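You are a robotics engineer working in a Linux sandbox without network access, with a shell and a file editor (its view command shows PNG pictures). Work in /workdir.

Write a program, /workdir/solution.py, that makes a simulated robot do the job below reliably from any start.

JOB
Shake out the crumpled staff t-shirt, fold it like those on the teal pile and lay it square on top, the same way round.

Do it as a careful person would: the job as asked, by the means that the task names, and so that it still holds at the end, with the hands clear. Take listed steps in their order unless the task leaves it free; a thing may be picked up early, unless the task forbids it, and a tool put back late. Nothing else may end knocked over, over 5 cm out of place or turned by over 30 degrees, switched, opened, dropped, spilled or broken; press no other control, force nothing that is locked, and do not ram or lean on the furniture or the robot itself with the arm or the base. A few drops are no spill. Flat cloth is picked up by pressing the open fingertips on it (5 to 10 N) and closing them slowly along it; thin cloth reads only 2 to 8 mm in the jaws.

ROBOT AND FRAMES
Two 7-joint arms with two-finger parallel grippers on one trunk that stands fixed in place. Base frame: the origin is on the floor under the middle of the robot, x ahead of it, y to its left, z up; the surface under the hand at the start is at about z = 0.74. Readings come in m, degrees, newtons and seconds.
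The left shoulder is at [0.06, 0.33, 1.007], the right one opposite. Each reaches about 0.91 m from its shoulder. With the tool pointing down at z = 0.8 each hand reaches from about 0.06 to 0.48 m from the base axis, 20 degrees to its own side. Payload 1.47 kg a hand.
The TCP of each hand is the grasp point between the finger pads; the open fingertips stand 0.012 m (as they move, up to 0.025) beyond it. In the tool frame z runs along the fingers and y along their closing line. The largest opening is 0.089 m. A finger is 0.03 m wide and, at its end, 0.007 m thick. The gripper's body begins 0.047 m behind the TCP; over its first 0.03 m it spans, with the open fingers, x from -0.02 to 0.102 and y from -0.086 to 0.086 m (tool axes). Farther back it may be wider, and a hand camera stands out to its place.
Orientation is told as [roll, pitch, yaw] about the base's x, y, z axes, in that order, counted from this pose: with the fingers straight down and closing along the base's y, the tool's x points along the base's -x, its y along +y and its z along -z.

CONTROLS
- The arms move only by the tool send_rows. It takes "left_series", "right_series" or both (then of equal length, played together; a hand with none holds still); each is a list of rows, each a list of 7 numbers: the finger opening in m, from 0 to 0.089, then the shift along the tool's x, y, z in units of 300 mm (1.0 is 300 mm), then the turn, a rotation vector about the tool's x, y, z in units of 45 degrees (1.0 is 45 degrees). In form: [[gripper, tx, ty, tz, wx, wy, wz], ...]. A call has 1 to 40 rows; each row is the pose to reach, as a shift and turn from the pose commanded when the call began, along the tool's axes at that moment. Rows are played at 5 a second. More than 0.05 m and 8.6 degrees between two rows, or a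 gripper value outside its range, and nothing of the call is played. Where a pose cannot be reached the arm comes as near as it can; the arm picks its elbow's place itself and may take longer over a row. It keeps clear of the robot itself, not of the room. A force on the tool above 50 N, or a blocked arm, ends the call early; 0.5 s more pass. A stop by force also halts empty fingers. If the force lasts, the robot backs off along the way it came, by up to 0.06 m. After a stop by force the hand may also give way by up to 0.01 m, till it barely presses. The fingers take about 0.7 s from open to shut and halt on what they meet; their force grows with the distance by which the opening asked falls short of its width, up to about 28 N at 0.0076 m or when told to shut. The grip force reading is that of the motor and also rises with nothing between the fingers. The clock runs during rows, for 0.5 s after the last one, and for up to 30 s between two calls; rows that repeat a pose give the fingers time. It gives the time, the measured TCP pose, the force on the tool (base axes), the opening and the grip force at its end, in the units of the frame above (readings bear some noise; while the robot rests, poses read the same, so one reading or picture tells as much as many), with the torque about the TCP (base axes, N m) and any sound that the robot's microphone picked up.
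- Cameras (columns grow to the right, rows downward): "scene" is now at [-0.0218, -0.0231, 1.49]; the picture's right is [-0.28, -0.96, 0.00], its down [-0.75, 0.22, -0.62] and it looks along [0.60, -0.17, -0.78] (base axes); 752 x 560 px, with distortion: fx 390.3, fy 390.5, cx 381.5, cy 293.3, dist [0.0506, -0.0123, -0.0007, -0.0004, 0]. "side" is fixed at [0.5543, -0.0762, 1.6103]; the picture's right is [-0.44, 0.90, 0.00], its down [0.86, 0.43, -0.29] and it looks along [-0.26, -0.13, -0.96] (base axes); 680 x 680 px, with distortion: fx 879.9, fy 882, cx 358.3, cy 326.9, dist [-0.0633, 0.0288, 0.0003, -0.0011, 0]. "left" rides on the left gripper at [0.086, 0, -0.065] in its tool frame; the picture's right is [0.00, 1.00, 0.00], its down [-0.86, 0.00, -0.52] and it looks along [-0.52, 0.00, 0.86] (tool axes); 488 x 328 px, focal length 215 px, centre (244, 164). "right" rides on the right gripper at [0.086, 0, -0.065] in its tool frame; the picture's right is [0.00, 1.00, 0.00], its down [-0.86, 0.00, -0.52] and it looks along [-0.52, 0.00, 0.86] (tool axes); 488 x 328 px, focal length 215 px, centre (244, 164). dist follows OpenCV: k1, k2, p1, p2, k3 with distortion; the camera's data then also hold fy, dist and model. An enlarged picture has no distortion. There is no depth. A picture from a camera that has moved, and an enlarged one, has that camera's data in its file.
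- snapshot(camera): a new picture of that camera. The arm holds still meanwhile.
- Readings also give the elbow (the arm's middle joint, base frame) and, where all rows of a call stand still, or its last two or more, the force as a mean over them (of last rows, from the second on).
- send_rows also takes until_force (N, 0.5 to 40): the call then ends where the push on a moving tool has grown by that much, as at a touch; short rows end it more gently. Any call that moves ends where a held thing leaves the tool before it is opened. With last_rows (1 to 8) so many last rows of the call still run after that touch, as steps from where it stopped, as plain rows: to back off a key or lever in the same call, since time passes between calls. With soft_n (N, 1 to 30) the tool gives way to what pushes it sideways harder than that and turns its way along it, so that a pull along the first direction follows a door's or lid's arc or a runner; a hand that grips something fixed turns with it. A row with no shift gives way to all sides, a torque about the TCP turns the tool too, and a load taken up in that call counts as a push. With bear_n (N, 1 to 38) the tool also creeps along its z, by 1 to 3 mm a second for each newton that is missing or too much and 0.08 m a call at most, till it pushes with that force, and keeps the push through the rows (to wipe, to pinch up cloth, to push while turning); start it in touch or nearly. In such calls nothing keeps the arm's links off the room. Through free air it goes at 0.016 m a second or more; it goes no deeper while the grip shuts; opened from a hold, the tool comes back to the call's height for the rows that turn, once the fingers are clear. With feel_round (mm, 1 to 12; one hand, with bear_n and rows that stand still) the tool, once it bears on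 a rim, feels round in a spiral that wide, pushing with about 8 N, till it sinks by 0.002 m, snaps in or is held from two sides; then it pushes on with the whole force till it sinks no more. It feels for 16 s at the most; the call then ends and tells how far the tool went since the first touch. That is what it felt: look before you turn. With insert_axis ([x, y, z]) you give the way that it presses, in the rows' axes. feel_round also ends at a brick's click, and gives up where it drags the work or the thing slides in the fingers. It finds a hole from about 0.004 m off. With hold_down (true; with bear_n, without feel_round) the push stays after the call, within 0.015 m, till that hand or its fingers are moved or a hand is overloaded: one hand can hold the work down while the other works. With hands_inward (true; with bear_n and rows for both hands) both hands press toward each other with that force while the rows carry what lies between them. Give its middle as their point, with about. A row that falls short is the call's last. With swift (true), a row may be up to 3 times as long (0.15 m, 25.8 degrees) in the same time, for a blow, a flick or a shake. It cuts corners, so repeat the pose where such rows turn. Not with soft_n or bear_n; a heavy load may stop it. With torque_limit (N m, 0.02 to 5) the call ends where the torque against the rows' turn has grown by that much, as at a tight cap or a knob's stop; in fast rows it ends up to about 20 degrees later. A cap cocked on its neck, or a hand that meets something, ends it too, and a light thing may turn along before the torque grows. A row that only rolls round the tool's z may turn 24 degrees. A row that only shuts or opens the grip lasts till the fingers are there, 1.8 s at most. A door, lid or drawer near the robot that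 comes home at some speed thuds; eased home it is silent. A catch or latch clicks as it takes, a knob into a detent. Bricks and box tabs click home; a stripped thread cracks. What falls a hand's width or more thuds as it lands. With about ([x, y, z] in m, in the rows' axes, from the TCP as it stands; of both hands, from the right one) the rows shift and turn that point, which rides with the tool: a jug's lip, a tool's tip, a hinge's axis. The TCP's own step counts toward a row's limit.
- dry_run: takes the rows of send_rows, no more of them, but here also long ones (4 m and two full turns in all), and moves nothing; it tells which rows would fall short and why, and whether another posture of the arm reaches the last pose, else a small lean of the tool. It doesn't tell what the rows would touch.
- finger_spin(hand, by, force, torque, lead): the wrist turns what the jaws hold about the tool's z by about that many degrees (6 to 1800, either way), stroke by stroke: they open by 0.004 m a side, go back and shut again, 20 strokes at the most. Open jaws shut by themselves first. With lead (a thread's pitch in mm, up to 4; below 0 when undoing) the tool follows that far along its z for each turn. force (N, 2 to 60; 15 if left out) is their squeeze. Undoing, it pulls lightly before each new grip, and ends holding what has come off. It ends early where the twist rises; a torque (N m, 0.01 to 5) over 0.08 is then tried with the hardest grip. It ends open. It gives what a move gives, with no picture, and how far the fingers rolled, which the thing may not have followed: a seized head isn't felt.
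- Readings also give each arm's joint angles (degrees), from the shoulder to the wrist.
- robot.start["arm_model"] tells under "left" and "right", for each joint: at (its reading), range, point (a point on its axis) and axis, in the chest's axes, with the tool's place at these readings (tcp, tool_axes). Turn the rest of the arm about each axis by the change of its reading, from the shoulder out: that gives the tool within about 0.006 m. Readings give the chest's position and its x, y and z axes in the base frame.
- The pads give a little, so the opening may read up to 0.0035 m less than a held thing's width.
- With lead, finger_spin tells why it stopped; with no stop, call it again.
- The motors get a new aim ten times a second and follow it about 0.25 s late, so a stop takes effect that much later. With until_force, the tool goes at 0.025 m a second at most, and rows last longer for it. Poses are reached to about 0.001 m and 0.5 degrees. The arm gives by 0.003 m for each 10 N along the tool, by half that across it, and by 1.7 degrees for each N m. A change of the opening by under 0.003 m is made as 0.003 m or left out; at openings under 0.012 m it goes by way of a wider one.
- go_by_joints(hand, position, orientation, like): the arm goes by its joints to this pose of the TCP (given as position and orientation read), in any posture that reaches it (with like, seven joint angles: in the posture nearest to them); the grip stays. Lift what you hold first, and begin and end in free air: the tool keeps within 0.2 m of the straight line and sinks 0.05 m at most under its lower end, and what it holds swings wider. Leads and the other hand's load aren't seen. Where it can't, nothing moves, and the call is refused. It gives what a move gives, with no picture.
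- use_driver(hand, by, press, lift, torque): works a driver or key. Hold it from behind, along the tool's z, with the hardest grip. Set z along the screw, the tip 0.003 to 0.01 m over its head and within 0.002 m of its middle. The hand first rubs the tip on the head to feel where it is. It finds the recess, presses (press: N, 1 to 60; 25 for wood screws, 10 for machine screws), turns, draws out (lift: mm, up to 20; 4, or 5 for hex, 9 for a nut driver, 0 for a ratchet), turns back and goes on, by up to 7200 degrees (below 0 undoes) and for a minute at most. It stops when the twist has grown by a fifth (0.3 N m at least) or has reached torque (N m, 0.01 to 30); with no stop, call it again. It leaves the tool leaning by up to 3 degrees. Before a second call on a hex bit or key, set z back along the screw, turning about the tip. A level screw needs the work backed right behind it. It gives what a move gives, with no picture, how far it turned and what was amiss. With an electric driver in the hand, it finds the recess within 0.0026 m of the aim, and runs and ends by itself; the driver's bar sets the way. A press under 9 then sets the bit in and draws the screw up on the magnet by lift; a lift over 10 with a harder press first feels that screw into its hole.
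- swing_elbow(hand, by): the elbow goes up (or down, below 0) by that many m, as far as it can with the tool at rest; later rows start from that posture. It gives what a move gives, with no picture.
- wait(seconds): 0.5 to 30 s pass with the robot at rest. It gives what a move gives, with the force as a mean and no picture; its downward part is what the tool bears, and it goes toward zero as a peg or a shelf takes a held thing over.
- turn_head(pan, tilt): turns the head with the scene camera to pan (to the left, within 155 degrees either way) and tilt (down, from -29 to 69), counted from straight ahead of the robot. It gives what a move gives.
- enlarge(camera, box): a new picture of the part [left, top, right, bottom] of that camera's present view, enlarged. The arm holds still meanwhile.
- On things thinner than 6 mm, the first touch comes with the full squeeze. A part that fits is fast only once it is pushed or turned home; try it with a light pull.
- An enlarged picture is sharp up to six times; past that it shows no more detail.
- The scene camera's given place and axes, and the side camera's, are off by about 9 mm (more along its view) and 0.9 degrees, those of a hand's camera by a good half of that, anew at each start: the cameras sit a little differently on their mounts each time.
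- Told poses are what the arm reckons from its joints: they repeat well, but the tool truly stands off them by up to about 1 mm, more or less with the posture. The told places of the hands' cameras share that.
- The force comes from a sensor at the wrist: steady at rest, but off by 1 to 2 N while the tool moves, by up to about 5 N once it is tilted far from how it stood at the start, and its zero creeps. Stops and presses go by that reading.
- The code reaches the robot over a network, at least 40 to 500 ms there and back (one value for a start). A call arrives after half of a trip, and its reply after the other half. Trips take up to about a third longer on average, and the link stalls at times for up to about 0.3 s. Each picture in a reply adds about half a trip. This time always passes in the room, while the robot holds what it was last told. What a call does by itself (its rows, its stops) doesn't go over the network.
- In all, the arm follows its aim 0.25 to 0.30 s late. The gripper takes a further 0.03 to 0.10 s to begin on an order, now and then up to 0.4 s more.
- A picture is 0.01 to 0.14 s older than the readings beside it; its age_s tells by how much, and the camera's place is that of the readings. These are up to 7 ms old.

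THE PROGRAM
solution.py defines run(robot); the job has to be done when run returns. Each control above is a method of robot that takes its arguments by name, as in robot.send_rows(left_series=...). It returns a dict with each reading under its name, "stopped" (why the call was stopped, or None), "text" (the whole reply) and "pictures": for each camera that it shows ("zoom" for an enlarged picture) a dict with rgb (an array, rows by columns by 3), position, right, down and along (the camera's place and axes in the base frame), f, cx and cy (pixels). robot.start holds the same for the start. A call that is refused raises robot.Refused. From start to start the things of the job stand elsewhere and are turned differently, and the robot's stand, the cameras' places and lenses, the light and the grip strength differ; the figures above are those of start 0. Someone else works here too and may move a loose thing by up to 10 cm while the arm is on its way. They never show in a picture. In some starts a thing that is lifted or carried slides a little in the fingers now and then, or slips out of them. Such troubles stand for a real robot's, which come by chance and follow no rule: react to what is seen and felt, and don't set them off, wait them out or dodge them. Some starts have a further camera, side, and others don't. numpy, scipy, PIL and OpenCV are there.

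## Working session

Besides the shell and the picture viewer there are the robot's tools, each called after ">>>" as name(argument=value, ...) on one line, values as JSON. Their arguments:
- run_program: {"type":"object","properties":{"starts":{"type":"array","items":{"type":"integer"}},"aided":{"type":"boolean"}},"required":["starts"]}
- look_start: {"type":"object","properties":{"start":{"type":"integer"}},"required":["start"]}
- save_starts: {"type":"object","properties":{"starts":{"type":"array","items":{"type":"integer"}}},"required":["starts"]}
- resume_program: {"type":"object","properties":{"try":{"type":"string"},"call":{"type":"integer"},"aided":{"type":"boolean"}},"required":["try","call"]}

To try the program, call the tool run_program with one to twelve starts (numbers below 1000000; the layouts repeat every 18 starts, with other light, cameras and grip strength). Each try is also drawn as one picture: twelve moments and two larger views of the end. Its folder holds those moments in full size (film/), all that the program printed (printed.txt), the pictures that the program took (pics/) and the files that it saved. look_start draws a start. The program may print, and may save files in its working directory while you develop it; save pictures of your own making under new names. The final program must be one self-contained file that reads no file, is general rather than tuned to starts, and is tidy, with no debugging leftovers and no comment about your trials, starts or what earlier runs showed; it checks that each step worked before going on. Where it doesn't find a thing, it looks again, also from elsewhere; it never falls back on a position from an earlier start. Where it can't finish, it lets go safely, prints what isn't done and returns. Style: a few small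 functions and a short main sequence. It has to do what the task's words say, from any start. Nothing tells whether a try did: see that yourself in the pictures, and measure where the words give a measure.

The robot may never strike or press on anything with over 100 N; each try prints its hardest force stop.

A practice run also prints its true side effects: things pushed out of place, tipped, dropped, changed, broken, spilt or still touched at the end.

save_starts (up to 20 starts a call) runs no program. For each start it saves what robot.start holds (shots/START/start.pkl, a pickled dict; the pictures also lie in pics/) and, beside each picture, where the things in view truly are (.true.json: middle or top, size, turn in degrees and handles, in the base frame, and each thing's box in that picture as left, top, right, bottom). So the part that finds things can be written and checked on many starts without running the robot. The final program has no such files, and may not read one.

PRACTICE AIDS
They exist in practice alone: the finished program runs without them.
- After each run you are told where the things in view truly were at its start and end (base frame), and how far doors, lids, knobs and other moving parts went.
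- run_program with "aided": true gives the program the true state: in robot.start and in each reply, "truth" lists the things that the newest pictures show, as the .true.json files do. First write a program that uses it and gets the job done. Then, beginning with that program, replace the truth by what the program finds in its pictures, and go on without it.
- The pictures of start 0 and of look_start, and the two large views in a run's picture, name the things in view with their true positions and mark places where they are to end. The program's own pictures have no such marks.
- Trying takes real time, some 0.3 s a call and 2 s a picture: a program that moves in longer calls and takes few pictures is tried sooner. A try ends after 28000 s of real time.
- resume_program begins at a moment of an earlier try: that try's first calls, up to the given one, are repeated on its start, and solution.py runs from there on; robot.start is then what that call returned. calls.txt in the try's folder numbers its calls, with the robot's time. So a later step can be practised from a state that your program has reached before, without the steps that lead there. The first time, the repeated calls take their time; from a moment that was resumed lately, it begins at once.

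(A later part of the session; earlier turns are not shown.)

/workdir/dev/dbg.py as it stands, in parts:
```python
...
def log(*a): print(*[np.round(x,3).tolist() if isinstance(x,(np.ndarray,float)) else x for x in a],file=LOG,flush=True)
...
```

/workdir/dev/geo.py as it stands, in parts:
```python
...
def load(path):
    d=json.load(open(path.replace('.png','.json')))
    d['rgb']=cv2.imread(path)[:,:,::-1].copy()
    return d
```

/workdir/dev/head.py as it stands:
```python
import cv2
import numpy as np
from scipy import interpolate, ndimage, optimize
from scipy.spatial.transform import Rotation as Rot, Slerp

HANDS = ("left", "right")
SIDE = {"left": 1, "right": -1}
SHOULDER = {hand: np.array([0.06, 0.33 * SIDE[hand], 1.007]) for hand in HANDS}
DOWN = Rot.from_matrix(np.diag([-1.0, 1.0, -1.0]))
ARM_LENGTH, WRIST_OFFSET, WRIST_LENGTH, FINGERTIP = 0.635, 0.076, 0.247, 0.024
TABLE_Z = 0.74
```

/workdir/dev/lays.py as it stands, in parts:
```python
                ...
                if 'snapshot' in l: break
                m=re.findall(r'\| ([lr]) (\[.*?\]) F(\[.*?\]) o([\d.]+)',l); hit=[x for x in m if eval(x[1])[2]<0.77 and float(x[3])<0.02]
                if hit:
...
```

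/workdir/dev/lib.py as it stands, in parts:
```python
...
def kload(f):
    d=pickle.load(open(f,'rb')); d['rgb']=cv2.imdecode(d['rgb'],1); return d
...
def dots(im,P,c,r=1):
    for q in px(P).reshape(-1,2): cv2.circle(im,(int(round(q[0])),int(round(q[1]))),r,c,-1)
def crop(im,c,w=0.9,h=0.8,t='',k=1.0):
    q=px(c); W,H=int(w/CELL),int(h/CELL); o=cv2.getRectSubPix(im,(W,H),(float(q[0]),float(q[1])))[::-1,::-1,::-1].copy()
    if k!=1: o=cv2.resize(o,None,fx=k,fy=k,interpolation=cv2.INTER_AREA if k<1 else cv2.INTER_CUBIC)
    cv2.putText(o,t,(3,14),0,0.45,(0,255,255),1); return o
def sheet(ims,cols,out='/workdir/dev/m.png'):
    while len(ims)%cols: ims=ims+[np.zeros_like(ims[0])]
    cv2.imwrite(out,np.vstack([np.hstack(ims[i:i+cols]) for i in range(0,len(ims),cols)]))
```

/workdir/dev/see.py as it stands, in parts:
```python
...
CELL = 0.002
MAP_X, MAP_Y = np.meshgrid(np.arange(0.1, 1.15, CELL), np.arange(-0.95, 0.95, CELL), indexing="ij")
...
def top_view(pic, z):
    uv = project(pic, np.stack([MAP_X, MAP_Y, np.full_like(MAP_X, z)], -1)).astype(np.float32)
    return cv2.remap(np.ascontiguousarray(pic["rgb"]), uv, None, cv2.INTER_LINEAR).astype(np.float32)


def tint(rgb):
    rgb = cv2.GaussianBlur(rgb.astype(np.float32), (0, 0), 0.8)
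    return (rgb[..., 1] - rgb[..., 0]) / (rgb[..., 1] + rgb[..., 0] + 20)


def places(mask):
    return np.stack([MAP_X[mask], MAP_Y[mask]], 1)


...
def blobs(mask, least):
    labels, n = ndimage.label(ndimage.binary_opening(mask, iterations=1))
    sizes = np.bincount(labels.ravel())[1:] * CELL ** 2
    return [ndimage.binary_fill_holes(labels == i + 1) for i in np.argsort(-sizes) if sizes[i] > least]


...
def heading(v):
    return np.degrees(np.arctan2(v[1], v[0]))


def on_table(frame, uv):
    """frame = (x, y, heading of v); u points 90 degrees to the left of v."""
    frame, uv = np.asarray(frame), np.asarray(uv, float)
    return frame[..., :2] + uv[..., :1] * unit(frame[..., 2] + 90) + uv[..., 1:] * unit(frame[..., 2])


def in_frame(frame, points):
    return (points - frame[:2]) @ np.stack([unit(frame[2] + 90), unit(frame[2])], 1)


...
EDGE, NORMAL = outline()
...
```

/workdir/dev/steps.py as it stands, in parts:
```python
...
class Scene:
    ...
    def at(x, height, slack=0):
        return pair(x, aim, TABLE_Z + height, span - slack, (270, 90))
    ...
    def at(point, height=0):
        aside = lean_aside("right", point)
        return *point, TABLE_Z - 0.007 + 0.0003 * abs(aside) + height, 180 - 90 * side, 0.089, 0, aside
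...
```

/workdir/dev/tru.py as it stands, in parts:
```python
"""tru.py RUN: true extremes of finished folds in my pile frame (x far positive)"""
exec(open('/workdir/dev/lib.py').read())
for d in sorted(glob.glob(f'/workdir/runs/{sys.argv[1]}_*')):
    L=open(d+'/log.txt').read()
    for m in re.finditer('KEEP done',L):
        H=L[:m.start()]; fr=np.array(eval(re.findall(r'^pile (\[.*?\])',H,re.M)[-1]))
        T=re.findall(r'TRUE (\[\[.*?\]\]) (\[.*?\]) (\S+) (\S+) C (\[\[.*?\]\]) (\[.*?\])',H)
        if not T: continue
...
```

View /workdir/dev/m.png

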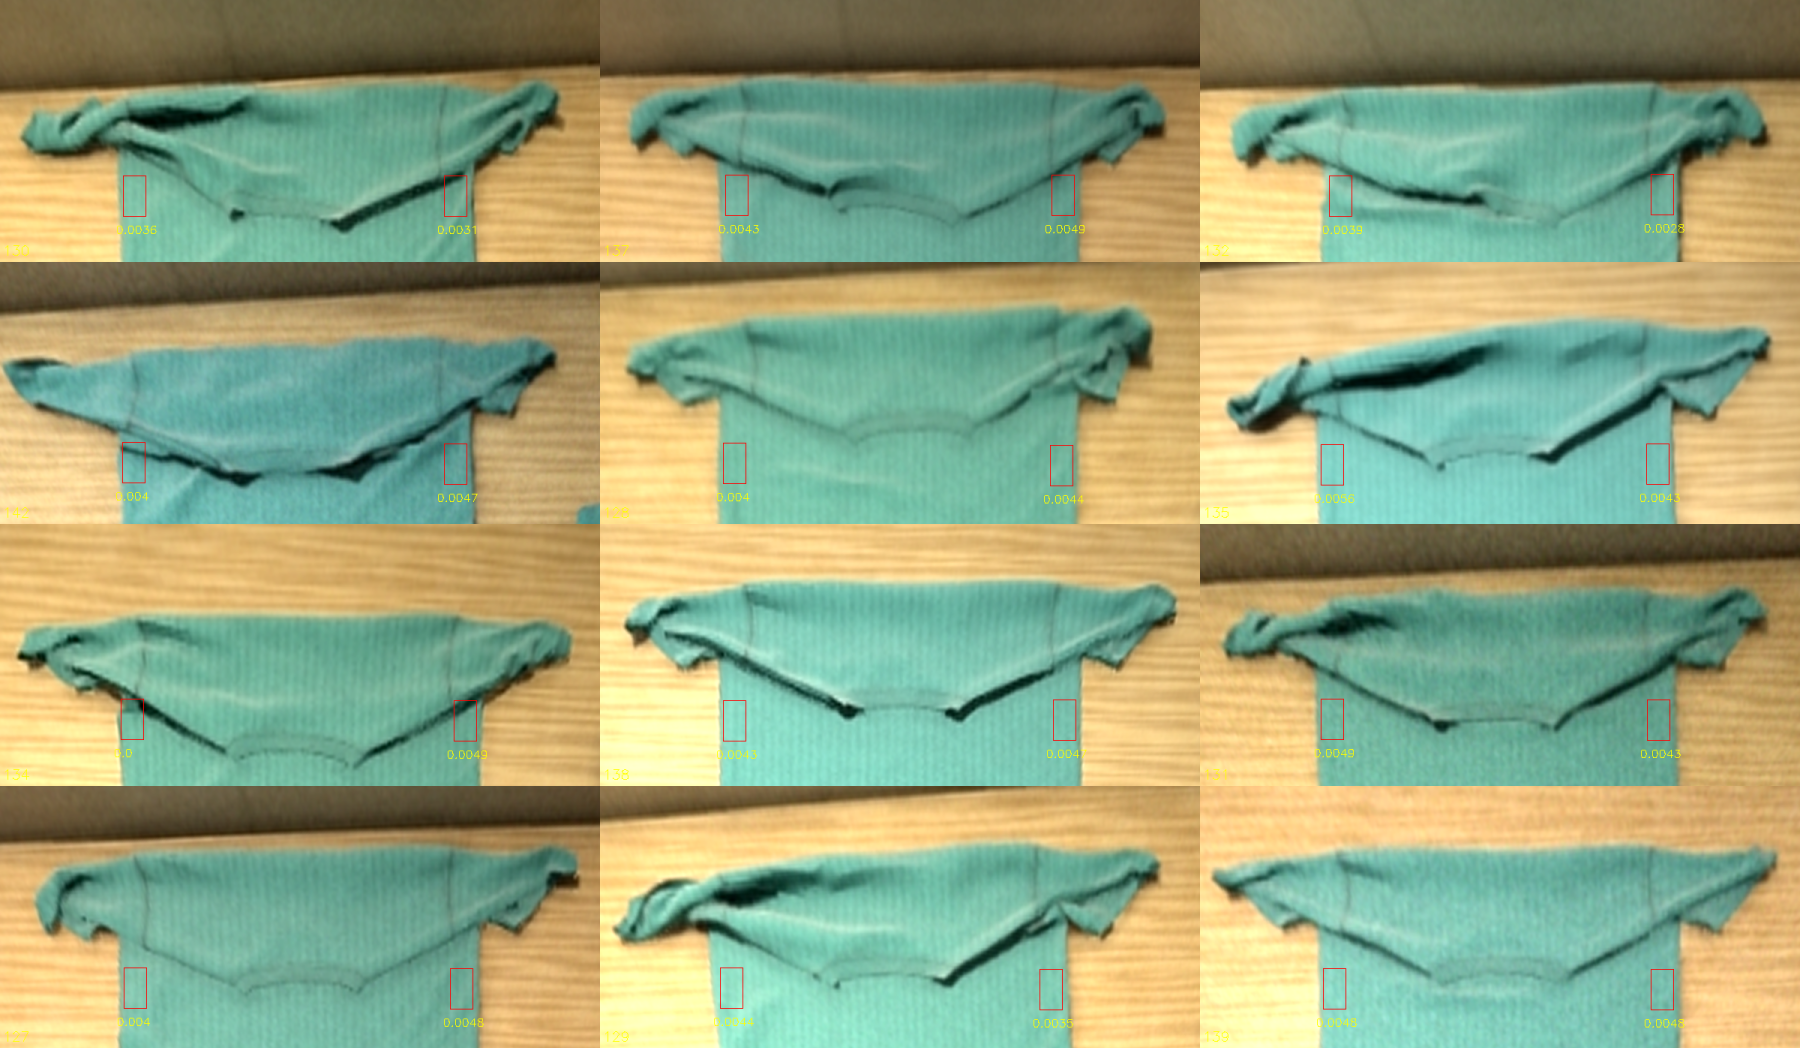

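```bash
mkdir -p /tmp/w; cd /workdir; cat > /tmp/w/ds.py <<'E'
exec(open('/workdir/dev/lib.py').read())
D=[]
for d in sorted(glob.glob('/workdir/runs/01[2-9]_*')+glob.glob('/workdir/runs/02*_*')):
    if not glob.glob(d+'/log.txt'): continue
    L=open(d+'/log.txt').read().split('\n'); sc=[l for l in L if l.startswith('scene')]
    if not sc: continue
    pile=eval(re.findall(r'\[.*?\]',sc[0])[0])
    for f in sorted(glob.glob(d+'/k???_lay.pkl')):
        n=int(f.split('/')[-1][1:4]); i=[j for j,l in enumerate(L) if l.startswith(f'{n} snapshot')][0]
        T=re.findall(r'TRUE (\[\[.*?\]\]) (\[.*?\])',' '.join(L[i:i+4]))
        held=None
        for l in L[i::-1]:
            m=re.findall(r'\| ([lr]) (\[.*?\]) F(\[.*?\]) o([\d.]+)',l)
            if len(m)==2 and all(float(x[3])<0.02 for x in m): held={h:np.array(eval(x[1]))[:2] for h,x in zip(HANDS,m)}; break
        if not T or held is None: continue
        pic=kload(f); mask=blobs((tint(top_view(pic,0.744))>0.06)&(MAP_Y>pile[1]+0.15),0.005)[0]
        D.append(dict(name=d.split('/')[-1].replace('_start','/')+f':{n}',f=f,held=held,mask=mask,true=np.array(eval(T[0][0]))[:,:2],neck=np.array(eval(T[0][1]))[:2]))
pickle.dump(D,open('/tmp/w/ds.pkl','wb')); print(len(D))
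N=['h1','h2','cD','cL']
for e in D:
    hs=[]
    for h in HANDS:
        k=np.linalg.norm(e['true']-e['held'][h],axis=1); hs.append('+'.join(N[j] for j in np.flatnonzero(k<0.11)) or '?')
    if hs==['cL','cD']: continue
    P=places(e['mask']); line=np.r_[e['held']['left'],heading(e['held']['left']-e['held']['right'])+90]
    print(e['name'],hs,'span %.3f'%np.linalg.norm(e['held']['left']-e['held']['right']),'depth %.3f'%in_frame(line,P)[:,1].max(),'area %.3f'%(len(P)*CELL**2),[[round((np.linalg.norm(P-e['held'][h],axis=1)<r).sum()*CELL**2/r/r*2*57.3) for h in HANDS] for r in (0.25,0.35)])
E
python3 /tmp/w/ds.py
```

```text
109
012/1:33 ['cL', 'h2'] span 0.673 depth 0.315 area 0.183 [[74, 90], [68, 86]]
012/45:34 ['cL', 'h2'] span 0.655 depth 0.302 area 0.176 [[71, 97], [66, 90]]
013/59:35 ['cL', 'h2'] span 0.731 depth 0.347 area 0.192 [[64, 73], [62, 70]]
013/63:35 ['cL', 'h2'] span 0.740 depth 0.340 area 0.189 [[73, 61], [71, 59]]
013/70:34 ['cL', 'h2'] span 0.746 depth 0.353 area 0.187 [[60, 65], [61, 63]]
014/73:34 ['cL', 'h2'] span 0.762 depth 0.359 area 0.195 [[79, 53], [73, 51]]
014/75:35 ['cL', 'h2'] span 0.749 depth 0.354 area 0.201 [[79, 62], [73, 61]]
014/78:64 ['h2+cD', 'cL'] span 0.574 depth 0.257 area 0.135 [[96, 90], [75, 73]]
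014/83:35 ['cL', 'h2+cD'] span 0.654 depth 0.172 area 0.119 [[56, 93], [48, 70]]
014/85:35 ['cL', 'h2+cD'] span 0.589 depth 0.215 area 0.130 [[68, 104], [59, 82]]
014/85:51 ['cL', 'h2'] span 0.614 depth 0.287 area 0.143 [[52, 128], [48, 99]]
014/85:67 ['cL', 'h2'] span 0.643 depth 0.299 area 0.154 [[52, 126], [50, 100]]
014/85:83 ['cL', 'h2+cD'] span 0.667 depth 0.186 area 0.105 [[43, 92], [37, 65]]
014/85:99 ['cL', 'h2'] span 0.738 depth 0.392 area 0.209 [[89, 67], [77, 60]]
015/106:104 ['h2', '?'] span 0.715 depth 0.319 area 0.207 [[86, 116], [79, 89]]
015/94:35 ['cL', 'h2'] span 0.764 depth 0.353 area 0.204 [[81, 61], [74, 57]]
015/95:35 ['cL', 'h2'] span 0.751 depth 0.343 area 0.200 [[77, 66], [70, 65]]
015/98:77 ['cD', 'h1'] span 0.642 depth 0.408 area 0.209 [[90, 82], [87, 71]]
015/98:100 ['cL', 'h2'] span 0.766 depth 0.352 area 0.208 [[90, 59], [80, 56]]
015/99:34 ['cL', 'h2'] span 0.774 depth 0.383 area 0.192 [[74, 40], [69, 42]]
016/109:34 ['cL', 'h2'] span 0.757 depth 0.360 area 0.202 [[79, 61], [72, 57]]
016/112:35 ['cL', 'h2'] span 0.788 depth 0.385 area 0.196 [[80, 37], [73, 39]]
016/113:35 ['cL', 'h2'] span 0.745 depth 0.349 area 0.194 [[75, 64], [70, 60]]
016/117:73 ['h1', 'cD'] span 0.684 depth 0.296 area 0.177 [[84, 99], [71, 81]]
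016/120:58 ['?', '?'] span 0.639 depth 0.371 area 0.190 [[109, 103], [81, 91]]
016/120:81 ['cD', 'h1'] span 0.701 depth 0.287 area 0.183 [[66, 101], [61, 89]]
017/129:35 ['cL', 'h2'] span 0.764 depth 0.359 area 0.198 [[80, 56], [74, 53]]
017/130:35 ['cL', 'h2'] span 0.736 depth 0.353 area 0.196 [[84, 61], [76, 58]]
017/130:91 ['cD', 'h1'] span 0.731 depth 0.391 area 0.216 [[84, 63], [80, 58]]
017/130:107 ['?', 'h1'] span 0.675 depth 0.377 area 0.245 [[134, 81], [114, 79]]
017/131:34 ['cL', 'h2'] span 0.734 depth 0.334 area 0.196 [[78, 70], [71, 68]]
017/134:95 ['cL', 'h2+cD'] span 0.615 depth 0.318 area 0.155 [[83, 90], [72, 77]]
017/135:35 ['cL', 'h2'] span 0.752 depth 0.346 area 0.205 [[93, 62], [81, 59]]
017/137:104 ['h1', 'cD'] span 0.637 depth 0.350 area 0.202 [[99, 95], [90, 84]]
017/142:34 ['cL', 'h2'] span 0.751 depth 0.351 area 0.196 [[77, 59], [71, 57]]
```

```bash
cd /workdir; cat > /tmp/w/fm.py <<'E'
exec(open('/workdir/dev/lib.py').read())
D=pickle.load(open('/tmp/w/ds.pkl','rb')); N=['h1','h2','cD','cL']
def profile(uv,span):
    bins=np.floor((uv[:,0]/span)*20).astype(int); out=np.zeros(20); ok=(bins>=0)&(bins<20)
    np.maximum.at(out,bins[ok],abs(uv[ok,1])); return out
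def explain(mask,held):
    span=np.linalg.norm(held['right']-held['left'])
    line=np.r_[held['left'],heading(held['right']-held['left'])-90]
    seen=profile(in_frame(line,places(mask)),span); best=[]
    grips=(EDGE-0.015*NORMAL)[::4]
    for a in grips[grips[:,0]<=0]:
        for b in grips[abs(np.linalg.norm(grips-a,axis=1)-span-0.025)<0.045]:
            fr=np.r_[a,heading(b-a)-90]; k=span/np.linalg.norm(b-a)
            best.append((np.minimum(abs(profile(in_frame(fr,EDGE),span/k)-seen),0.08).mean(),fr,b,k))
    err,fr,b,k=min(best,key=lambda x:x[0])
    cuffs=in_frame(fr,np.array([(-0.345,0.2),(0.345,0.2)]))
    return err,fr[:2],b,on_table(line,np.c_[cuffs[:,0]*k,abs(cuffs[:,1])])
ims=[]
for e in D:
    hs=[]
    for h in HANDS:
        k=np.linalg.norm(e['true']-e['held'][h],axis=1); hs.append('+'.join(N[j] for j in np.flatnonzero(k<0.11)) or '?')
    t=time.time(); err,a,b,c=explain(e['mask'],e['held'])
    d=np.linalg.norm(c[:,None]-e['true'][2:],axis=2); d=min(max(d[0,0],d[1,1]),max(d[0,1],d[1,0]))
    if hs==['cL','cD'] and d<0.1: continue
    print(e['name'],hs,'span %.3f'%np.linalg.norm(e['held']['left']-e['held']['right']),'err %.3f'%err,a.round(2),b.round(2),'cuff miss %.3f'%d,'t %.1f'%(time.time()-t))
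    if hs!=['cL','cD']:
        im=top_view(kload(e['f']),0.744).astype(np.uint8); dots(im,e['true'][:2],(255,0,0),5); dots(im,e['true'][2:3],(0,0,255),5); dots(im,e['true'][3:],(0,200,255),5); dots(im,c,(255,255,255),4)
        ims.append(crop(im,(e['held']['left']+e['held']['right'])/2-(0.2,0),1.0,0.65,e['name']+' %.3f'%err,0.6))
sheet(ims,6)
E
python3 /tmp/w/fm.py
```

```text
012/1:33 ['cL', 'h2'] span 0.673 err 0.043 [-0.01  0.03] [-0.09  0.68] cuff miss 0.365 t 0.0
012/13:46 ['cL', 'cD'] span 0.621 err 0.030 [-0.15  0.68] [0.05 0.03] cuff miss 0.543 t 0.1
012/40:46 ['cL', 'cD'] span 0.649 err 0.031 [-0.32  0.22] [0.22 0.54] cuff miss 0.385 t 0.1
012/42:32 ['cL', 'cD'] span 0.632 err 0.025 [-0.3   0.26] [0.22 0.58] cuff miss 0.394 t 0.1
012/45:34 ['cL', 'h2'] span 0.655 err 0.042 [-0.03  0.03] [-0.07  0.68] cuff miss 0.385 t 0.1
012/5:34 ['cL', 'cD'] span 0.666 err 0.034 [-0.3   0.26] [0.22 0.64] cuff miss 0.476 t 0.0
012/52:33 ['cL', 'cD'] span 0.646 err 0.029 [-0.29  0.27] [0.22 0.64] cuff miss 0.468 t 0.1
013/55:34 ['cL', 'cD'] span 0.679 err 0.033 [-0.32  0.22] [0.22 0.6 ] cuff miss 0.433 t 0.0
013/56:35 ['cL', 'cD'] span 0.694 err 0.034 [-0.3   0.26] [0.23 0.68] cuff miss 0.486 t 0.0
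013/57:35 ['cL', 'cD'] span 0.671 err 0.035 [-0.22  0.59] [0.32 0.22] cuff miss 0.422 t 0.0
013/57:49 ['cL', 'cD'] span 0.691 err 0.031 [-0.3   0.26] [0.23 0.68] cuff miss 0.477 t 0.0
013/58:35 ['cL', 'cD'] span 0.677 err 0.032 [-0.31  0.24] [0.22 0.64] cuff miss 0.469 t 0.0
013/59:35 ['cL', 'h2'] span 0.731 err 0.046 [-0.07  0.02] [0.19 0.68] cuff miss 0.320 t 0.0
013/59:49 ['cL', 'cD'] span 0.688 err 0.034 [-0.05  0.03] [-0.22  0.69] cuff miss 0.512 t 0.0
013/59:63 ['cL', 'cD'] span 0.694 err 0.031 [-0.3   0.26] [0.23 0.68] cuff miss 0.495 t 0.0
013/63:35 ['cL', 'h2'] span 0.740 err 0.053 [-0.07  0.02] [0.21 0.68] cuff miss 0.326 t 0.0
013/63:51 ['cL', 'cD'] span 0.668 err 0.027 [-0.31  0.24] [0.22 0.62] cuff miss 0.455 t 0.1
013/65:35 ['cL', 'cD'] span 0.655 err 0.024 [-0.28  0.29] [0.36 0.19] cuff miss 0.113 t 0.1
013/67:35 ['cL', 'cD'] span 0.639 err 0.030 [-0.3   0.26] [0.22 0.6 ] cuff miss 0.415 t 0.1
013/70:34 ['cL', 'h2'] span 0.746 err 0.053 [-0.07  0.02] [0.22 0.68] cuff miss 0.294 t 0.0
013/70:48 ['cL', 'cD'] span 0.672 err 0.032 [-0.31  0.24] [0.22 0.62] cuff miss 0.450 t 0.0
014/73:34 ['cL', 'h2'] span 0.762 err 0.044 [-0.22  0.69] [0.2  0.07] cuff miss 0.482 t 0.0
014/73:48 ['cL', 'cD'] span 0.679 err 0.032 [-0.33  0.17] [0.22 0.56] cuff miss 0.409 t 0.0
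014/73:63 ['cL', 'cD'] span 0.714 err 0.033 [-0.31  0.24] [0.23 0.68] cuff miss 0.494 t 0.0
014/74:35 ['cL', 'cD'] span 0.667 err 0.034 [-0.22  0.57] [0.32 0.22] cuff miss 0.407 t 0.0
014/75:35 ['cL', 'h2'] span 0.749 err 0.044 [-0.23  0.68] [0.22 0.09] cuff miss 0.474 t 0.0
014/75:49 ['cL', 'cD'] span 0.691 err 0.036 [-0.08  0.03] [-0.22  0.69] cuff miss 0.538 t 0.0
014/76:35 ['cL', 'cD'] span 0.681 err 0.031 [-0.31  0.24] [0.22 0.64] cuff miss 0.491 t 0.0
014/77:35 ['cL', 'cD'] span 0.656 err 0.032 [-0.22  0.57] [0.32 0.22] cuff miss 0.403 t 0.1
014/78:33 ['cL', 'cD'] span 0.634 err 0.017 [-0.29  0.27] [0.22 0.64] cuff miss 0.498 t 0.1
014/78:64 ['h2+cD', 'cL'] span 0.574 err 0.064 [-0.31  0.16] [0.22 0.34] cuff miss 0.168 t 0.1
014/80:35 ['cL', 'cD'] span 0.638 err 0.032 [-0.22  0.61] [0.3  0.25] cuff miss 0.427 t 0.1
014/81:35 ['cL', 'cD'] span 0.668 err 0.032 [-0.22  0.57] [0.32 0.22] cuff miss 0.405 t 0.0
014/83:35 ['cL', 'h2+cD'] span 0.654 err 0.065 [-0.28  0.13] [0.19 0.68] cuff miss 0.524 t 0.1
014/84:35 ['cL', 'cD'] span 0.666 err 0.033 [-0.22  0.63] [0.3  0.25] cuff miss 0.458 t 0.1
014/85:35 ['cL', 'h2+cD'] span 0.589 err 0.056 [-0.01  0.03] [0.01 0.68] cuff miss 0.571 t 0.1
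014/85:51 ['cL', 'h2'] span 0.614 err 0.050 [-0.22  0.53] [0.2  0.07] cuff miss 0.359 t 0.1
014/85:67 ['cL', 'h2'] span 0.643 err 0.053 [-0.22  0.57] [0.21 0.08] cuff miss 0.363 t 0.1
014/85:83 ['cL', 'h2+cD'] span 0.667 err 0.064 [-0.3   0.15] [0.19 0.68] cuff miss 0.519 t 0.0
014/85:99 ['cL', 'h2'] span 0.738 err 0.030 [-0.16  0.06] [0.23 0.68] cuff miss 0.224 t 0.0
015/106:34 ['cL', 'cD'] span 0.665 err 0.034 [-0.31  0.24] [0.22 0.62] cuff miss 0.445 t 0.0
015/106:104 ['h2', '?'] span 0.715 err 0.049 [-0.22  0.69] [0.16 0.06] cuff miss 0.112 t 0.0
015/91:34 ['cL', 'cD'] span 0.684 err 0.034 [-0.32  0.22] [0.22 0.62] cuff miss 0.437 t 0.0
015/92:35 ['cL', 'cD'] span 0.672 err 0.028 [-0.31  0.24] [0.22 0.64] cuff miss 0.468 t 0.0
015/93:35 ['cL', 'cD'] span 0.668 err 0.033 [-0.32  0.22] [0.22 0.6 ] cuff miss 0.439 t 0.0
015/94:35 ['cL', 'h2'] span 0.764 err 0.052 [-0.22  0.69] [0.24 0.11] cuff miss 0.493 t 0.0
015/94:49 ['cL', 'cD'] span 0.700 err 0.035 [-0.32  0.22] [0.22 0.64] cuff miss 0.467 t 0.0
015/95:35 ['cL', 'h2'] span 0.751 err 0.047 [-0.23  0.68] [0.24 0.11] cuff miss 0.497 t 0.0
015/95:49 ['cL', 'cD'] span 0.692 err 0.033 [-0.32  0.22] [0.22 0.64] cuff miss 0.475 t 0.0
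015/98:35 ['cL', 'cD'] span 0.661 err 0.030 [-0.22  0.57] [0.32 0.22] cuff miss 0.414 t 0.1
015/98:77 ['cD', 'h1'] span 0.642 err 0.023 [-0.22  0.43] [0.36 0.19] cuff miss 0.456 t 0.1
015/98:100 ['cL', 'h2'] span 0.766 err 0.063 [-0.22  0.69] [0.27 0.13] cuff miss 0.510 t 0.0
015/99:34 ['cL', 'h2'] span 0.774 err 0.063 [-0.22  0.69] [0.32 0.16] cuff miss 0.524 t 0.0
015/99:50 ['cL', 'cD'] span 0.717 err 0.034 [-0.32  0.22] [0.23 0.68] cuff miss 0.508 t 0.0
016/109:34 ['cL', 'h2'] span 0.757 err 0.039 [-0.22  0.69] [0.18 0.07] cuff miss 0.509 t 0.0
016/109:48 ['cL', 'cD'] span 0.695 err 0.037 [-0.33  0.21] [0.22 0.6 ] cuff miss 0.449 t 0.0
016/110:34 ['cL', 'cD'] span 0.676 err 0.035 [-0.22  0.57] [0.33 0.2 ] cuff miss 0.402 t 0.0
016/110:46 ['cL', 'cD'] span 0.703 err 0.033 [-0.23  0.68] [0.31 0.23] cuff miss 0.473 t 0.0
016/111:35 ['cL', 'cD'] span 0.685 err 0.037 [-0.33  0.21] [0.22 0.6 ] cuff miss 0.431 t 0.0
016/112:35 ['cL', 'h2'] span 0.788 err 0.077 [-0.35  0.17] [0.23 0.68] cuff miss 0.086 t 0.0
016/112:49 ['cL', 'cD'] span 0.721 err 0.029 [-0.33  0.21] [0.22 0.64] cuff miss 0.437 t 0.0
016/113:35 ['cL', 'h2'] span 0.745 err 0.052 [-0.22  0.69] [0.18 0.07] cuff miss 0.492 t 0.0
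016/113:49 ['cL', 'cD'] span 0.694 err 0.032 [-0.32  0.22] [0.22 0.64] cuff miss 0.470 t 0.0
016/114:33 ['cL', 'cD'] span 0.663 err 0.034 [-0.22  0.57] [0.32 0.22] cuff miss 0.397 t 0.1
016/116:35 ['cL', 'cD'] span 0.677 err 0.035 [-0.33  0.21] [0.22 0.56] cuff miss 0.400 t 0.0
016/116:51 ['cL', 'cD'] span 0.718 err 0.040 [-0.23  0.68] [0.31 0.23] cuff miss 0.474 t 0.0
016/117:35 ['cL', 'cD'] span 0.654 err 0.030 [-0.22  0.55] [0.32 0.22] cuff miss 0.374 t 0.0
016/117:73 ['h1', 'cD'] span 0.684 err 0.059 [-0.07  0.02] [0.01 0.68] cuff miss 0.607 t 0.0
016/119:35 ['cL', 'cD'] span 0.636 err 0.022 [-0.28  0.29] [0.33 0.2 ] cuff miss 0.110 t 0.1
016/120:58 ['?', '?'] span 0.639 err 0.034 [-0.01  0.68] [0.05 0.03] cuff miss 0.101 t 0.1
016/120:81 ['cD', 'h1'] span 0.701 err 0.055 [-0.22  0.69] [0.29 0.14] cuff miss 0.480 t 0.0
016/121:35 ['cL', 'cD'] span 0.660 err 0.025 [-0.28  0.29] [0.36 0.19] cuff miss 0.108 t 0.1
016/124:34 ['cL', 'cD'] span 0.676 err 0.028 [-0.31  0.24] [0.22 0.64] cuff miss 0.451 t 0.1
017/127:34 ['cL', 'cD'] span 0.673 err 0.032 [-0.31  0.24] [0.22 0.64] cuff miss 0.467 t 0.0
017/128:35 ['cL', 'cD'] span 0.632 err 0.025 [-0.29  0.27] [0.32 0.22] cuff miss 0.103 t 0.1
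017/129:35 ['cL', 'h2'] span 0.764 err 0.052 [-0.22  0.69] [0.24 0.11] cuff miss 0.489 t 0.0
017/129:49 ['cL', 'cD'] span 0.691 err 0.031 [-0.32  0.22] [0.22 0.64] cuff miss 0.464 t 0.0
017/130:35 ['cL', 'h2'] span 0.736 err 0.042 [-0.22  0.69] [0.18 0.07] cuff miss 0.482 t 0.0
017/130:49 ['cL', 'cD'] span 0.665 err 0.035 [-0.33  0.21] [0.22 0.56] cuff miss 0.405 t 0.1
017/130:91 ['cD', 'h1'] span 0.731 err 0.026 [-0.28  0.13] [0.23 0.68] cuff miss 0.086 t 0.0
017/130:107 ['?', 'h1'] span 0.675 err 0.017 [-0.07  0.02] [0.19 0.68] cuff miss 0.171 t 0.0
017/131:34 ['cL', 'h2'] span 0.734 err 0.048 [-0.23  0.68] [0.24 0.11] cuff miss 0.485 t 0.0
017/131:48 ['cL', 'cD'] span 0.705 err 0.033 [-0.32  0.22] [0.22 0.64] cuff miss 0.469 t 0.0
017/132:33 ['cL', 'cD'] span 0.644 err 0.031 [-0.32  0.22] [0.22 0.54] cuff miss 0.367 t 0.1
017/134:35 ['cL', 'cD'] span 0.679 err 0.036 [-0.22  0.59] [0.32 0.22] cuff miss 0.420 t 0.0
017/134:95 ['cL', 'h2+cD'] span 0.615 err 0.052 [-0.22  0.45] [0.29 0.14] cuff miss 0.272 t 0.1
017/135:35 ['cL', 'h2'] span 0.752 err 0.049 [-0.23  0.68] [0.18 0.07] cuff miss 0.506 t 0.0
017/135:51 ['cL', 'cD'] span 0.680 err 0.031 [-0.32  0.22] [0.22 0.6 ] cuff miss 0.435 t 0.0
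017/137:35 ['cL', 'cD'] span 0.655 err 0.033 [-0.32  0.22] [0.22 0.58] cuff miss 0.404 t 0.1
017/137:104 ['h1', 'cD'] span 0.637 err 0.028 [-0.22  0.49] [0.34 0.18] cuff miss 0.109 t 0.1
017/138:35 ['cL', 'cD'] span 0.688 err 0.033 [-0.3   0.26] [0.23 0.68] cuff miss 0.493 t 0.0
017/142:34 ['cL', 'h2'] span 0.751 err 0.045 [-0.23  0.68] [0.22 0.09] cuff miss 0.520 t 0.0
017/142:56 ['cL', 'cD'] span 0.730 err 0.030 [-0.32  0.22] [0.23 0.68] cuff miss 0.477 t 0.0
```

View /workdir/dev/m.png

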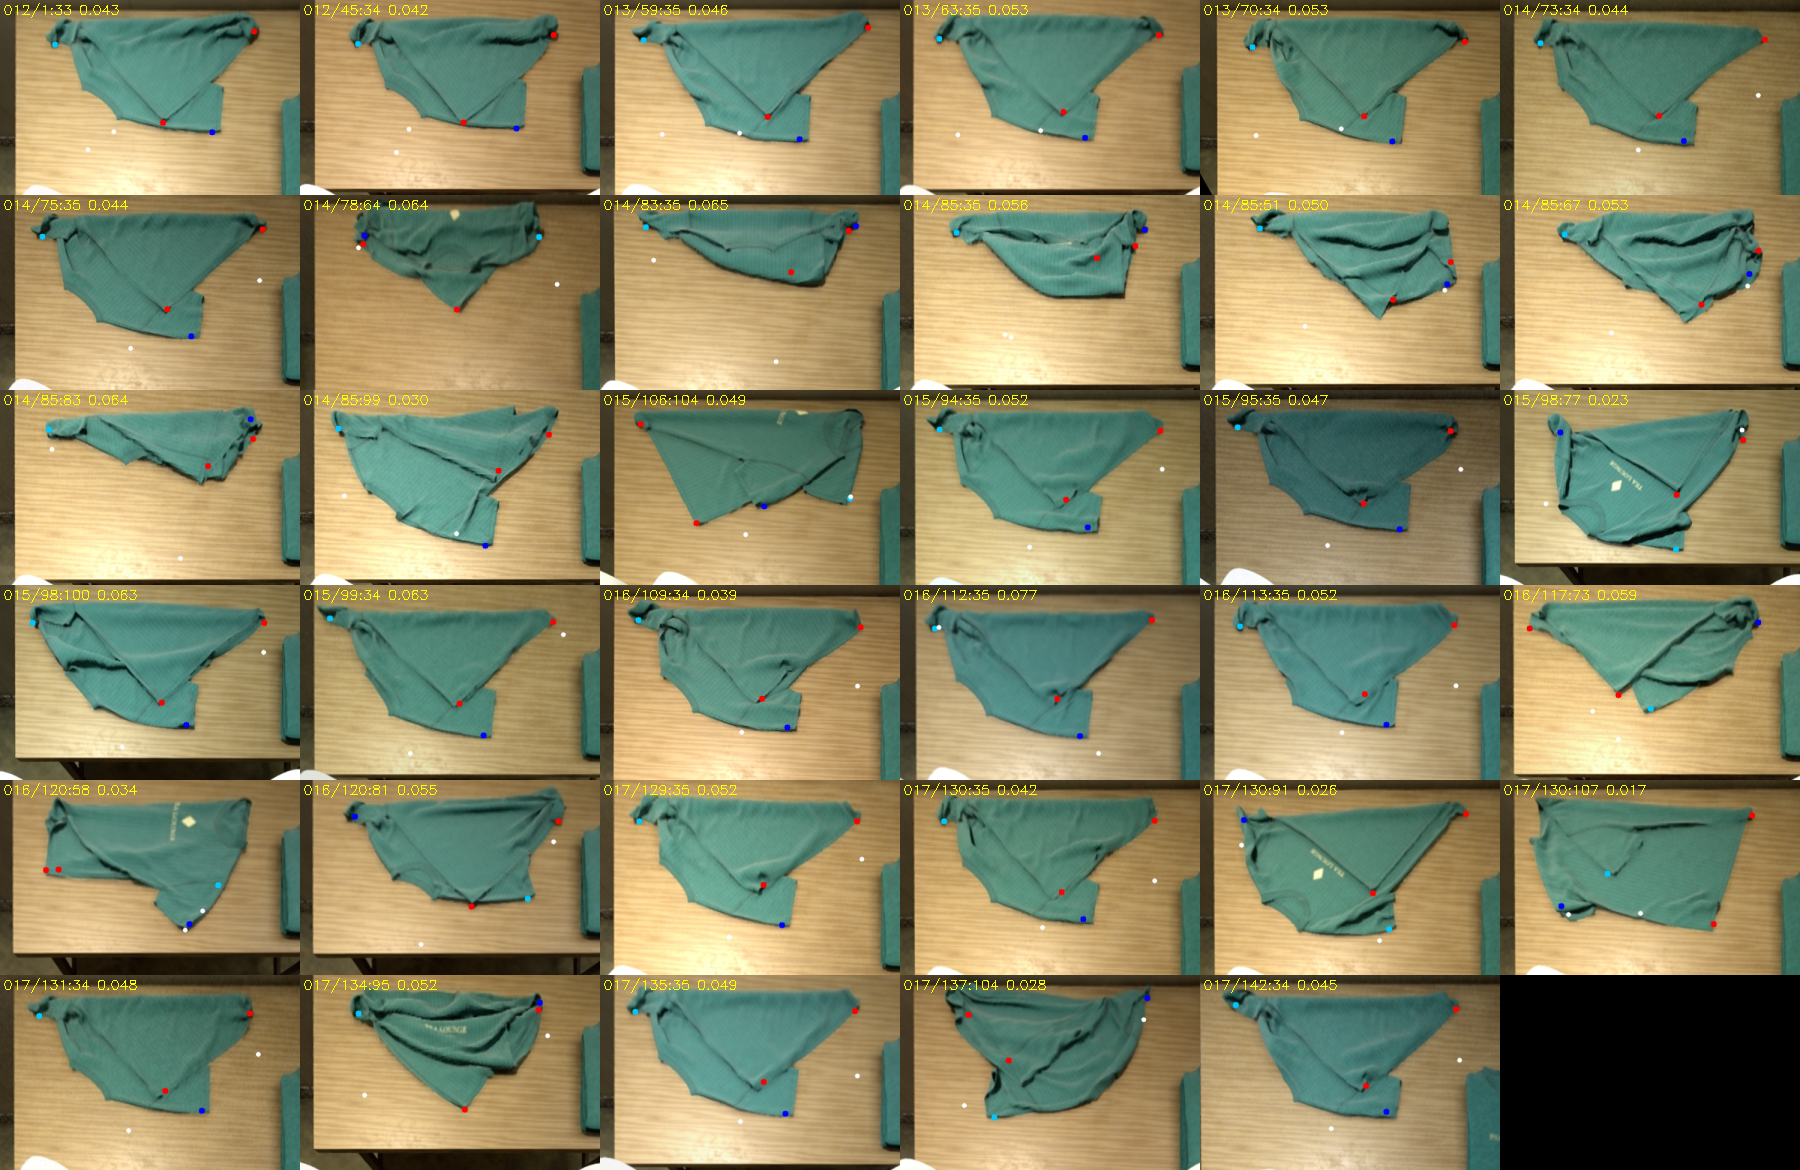

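```bash
cd /workdir; cat > /tmp/w/ft.py <<'E'
exec(open('/workdir/dev/lib.py').read())
D=pickle.load(open('/tmp/w/ds.pkl','rb')); N=['h1','h2','cD','cL']
def pointed(mask,radius,avoid=()):
    inner=ndimage.distance_transform_edt(mask)*CELL>radius
    out=ndimage.distance_transform_edt(~inner)[mask]*CELL-radius
    points=places(mask)
    for p in avoid: out[np.linalg.norm(points-p,axis=1)<0.22]=0
    return points[np.argmax(out)],out.max()
ims=[]
for e in D:
    hs=[]
    for h in HANDS:
        k=np.linalg.norm(e['true']-e['held'][h],axis=1); hs.append('+'.join(N[j] for j in np.flatnonzero(k<0.11)) or '?')
    if hs==['cL','cD']: continue
    pic=kload(e['f']); v=top_view(pic,0.744); im=v.astype(np.uint8); dots(im,e['true'][:2],(255,0,0),4); dots(im,e['true'][2:3],(0,0,255),4); dots(im,e['true'][3:],(0,200,255),4)
    t,o=pointed(e['mask'],0.07,e['held'].values()); dots(im,t,(255,255,255),6)
    mask=e['mask']; red, green = v[..., 0] / np.median(v[..., 0][mask]), tint(v)
    printed = ndimage.binary_erosion(mask, iterations=12) & (green < 0.5 * np.median(green[mask])) & (red > 1.5)
    ims.append(crop(im,(e['held']['left']+e['held']['right'])/2-(0.2,0),1.0,0.65,'%.3f  %.2f %.2f s%.2f p%d'%(o,*[np.linalg.norm(t-e['held'][h]) for h in HANDS],np.linalg.norm(e['held']['left']-e['held']['right']),printed.sum()),0.6))
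sheet(ims,6)
E
python3 /tmp/w/ft.py
```

```text
(no output)
```

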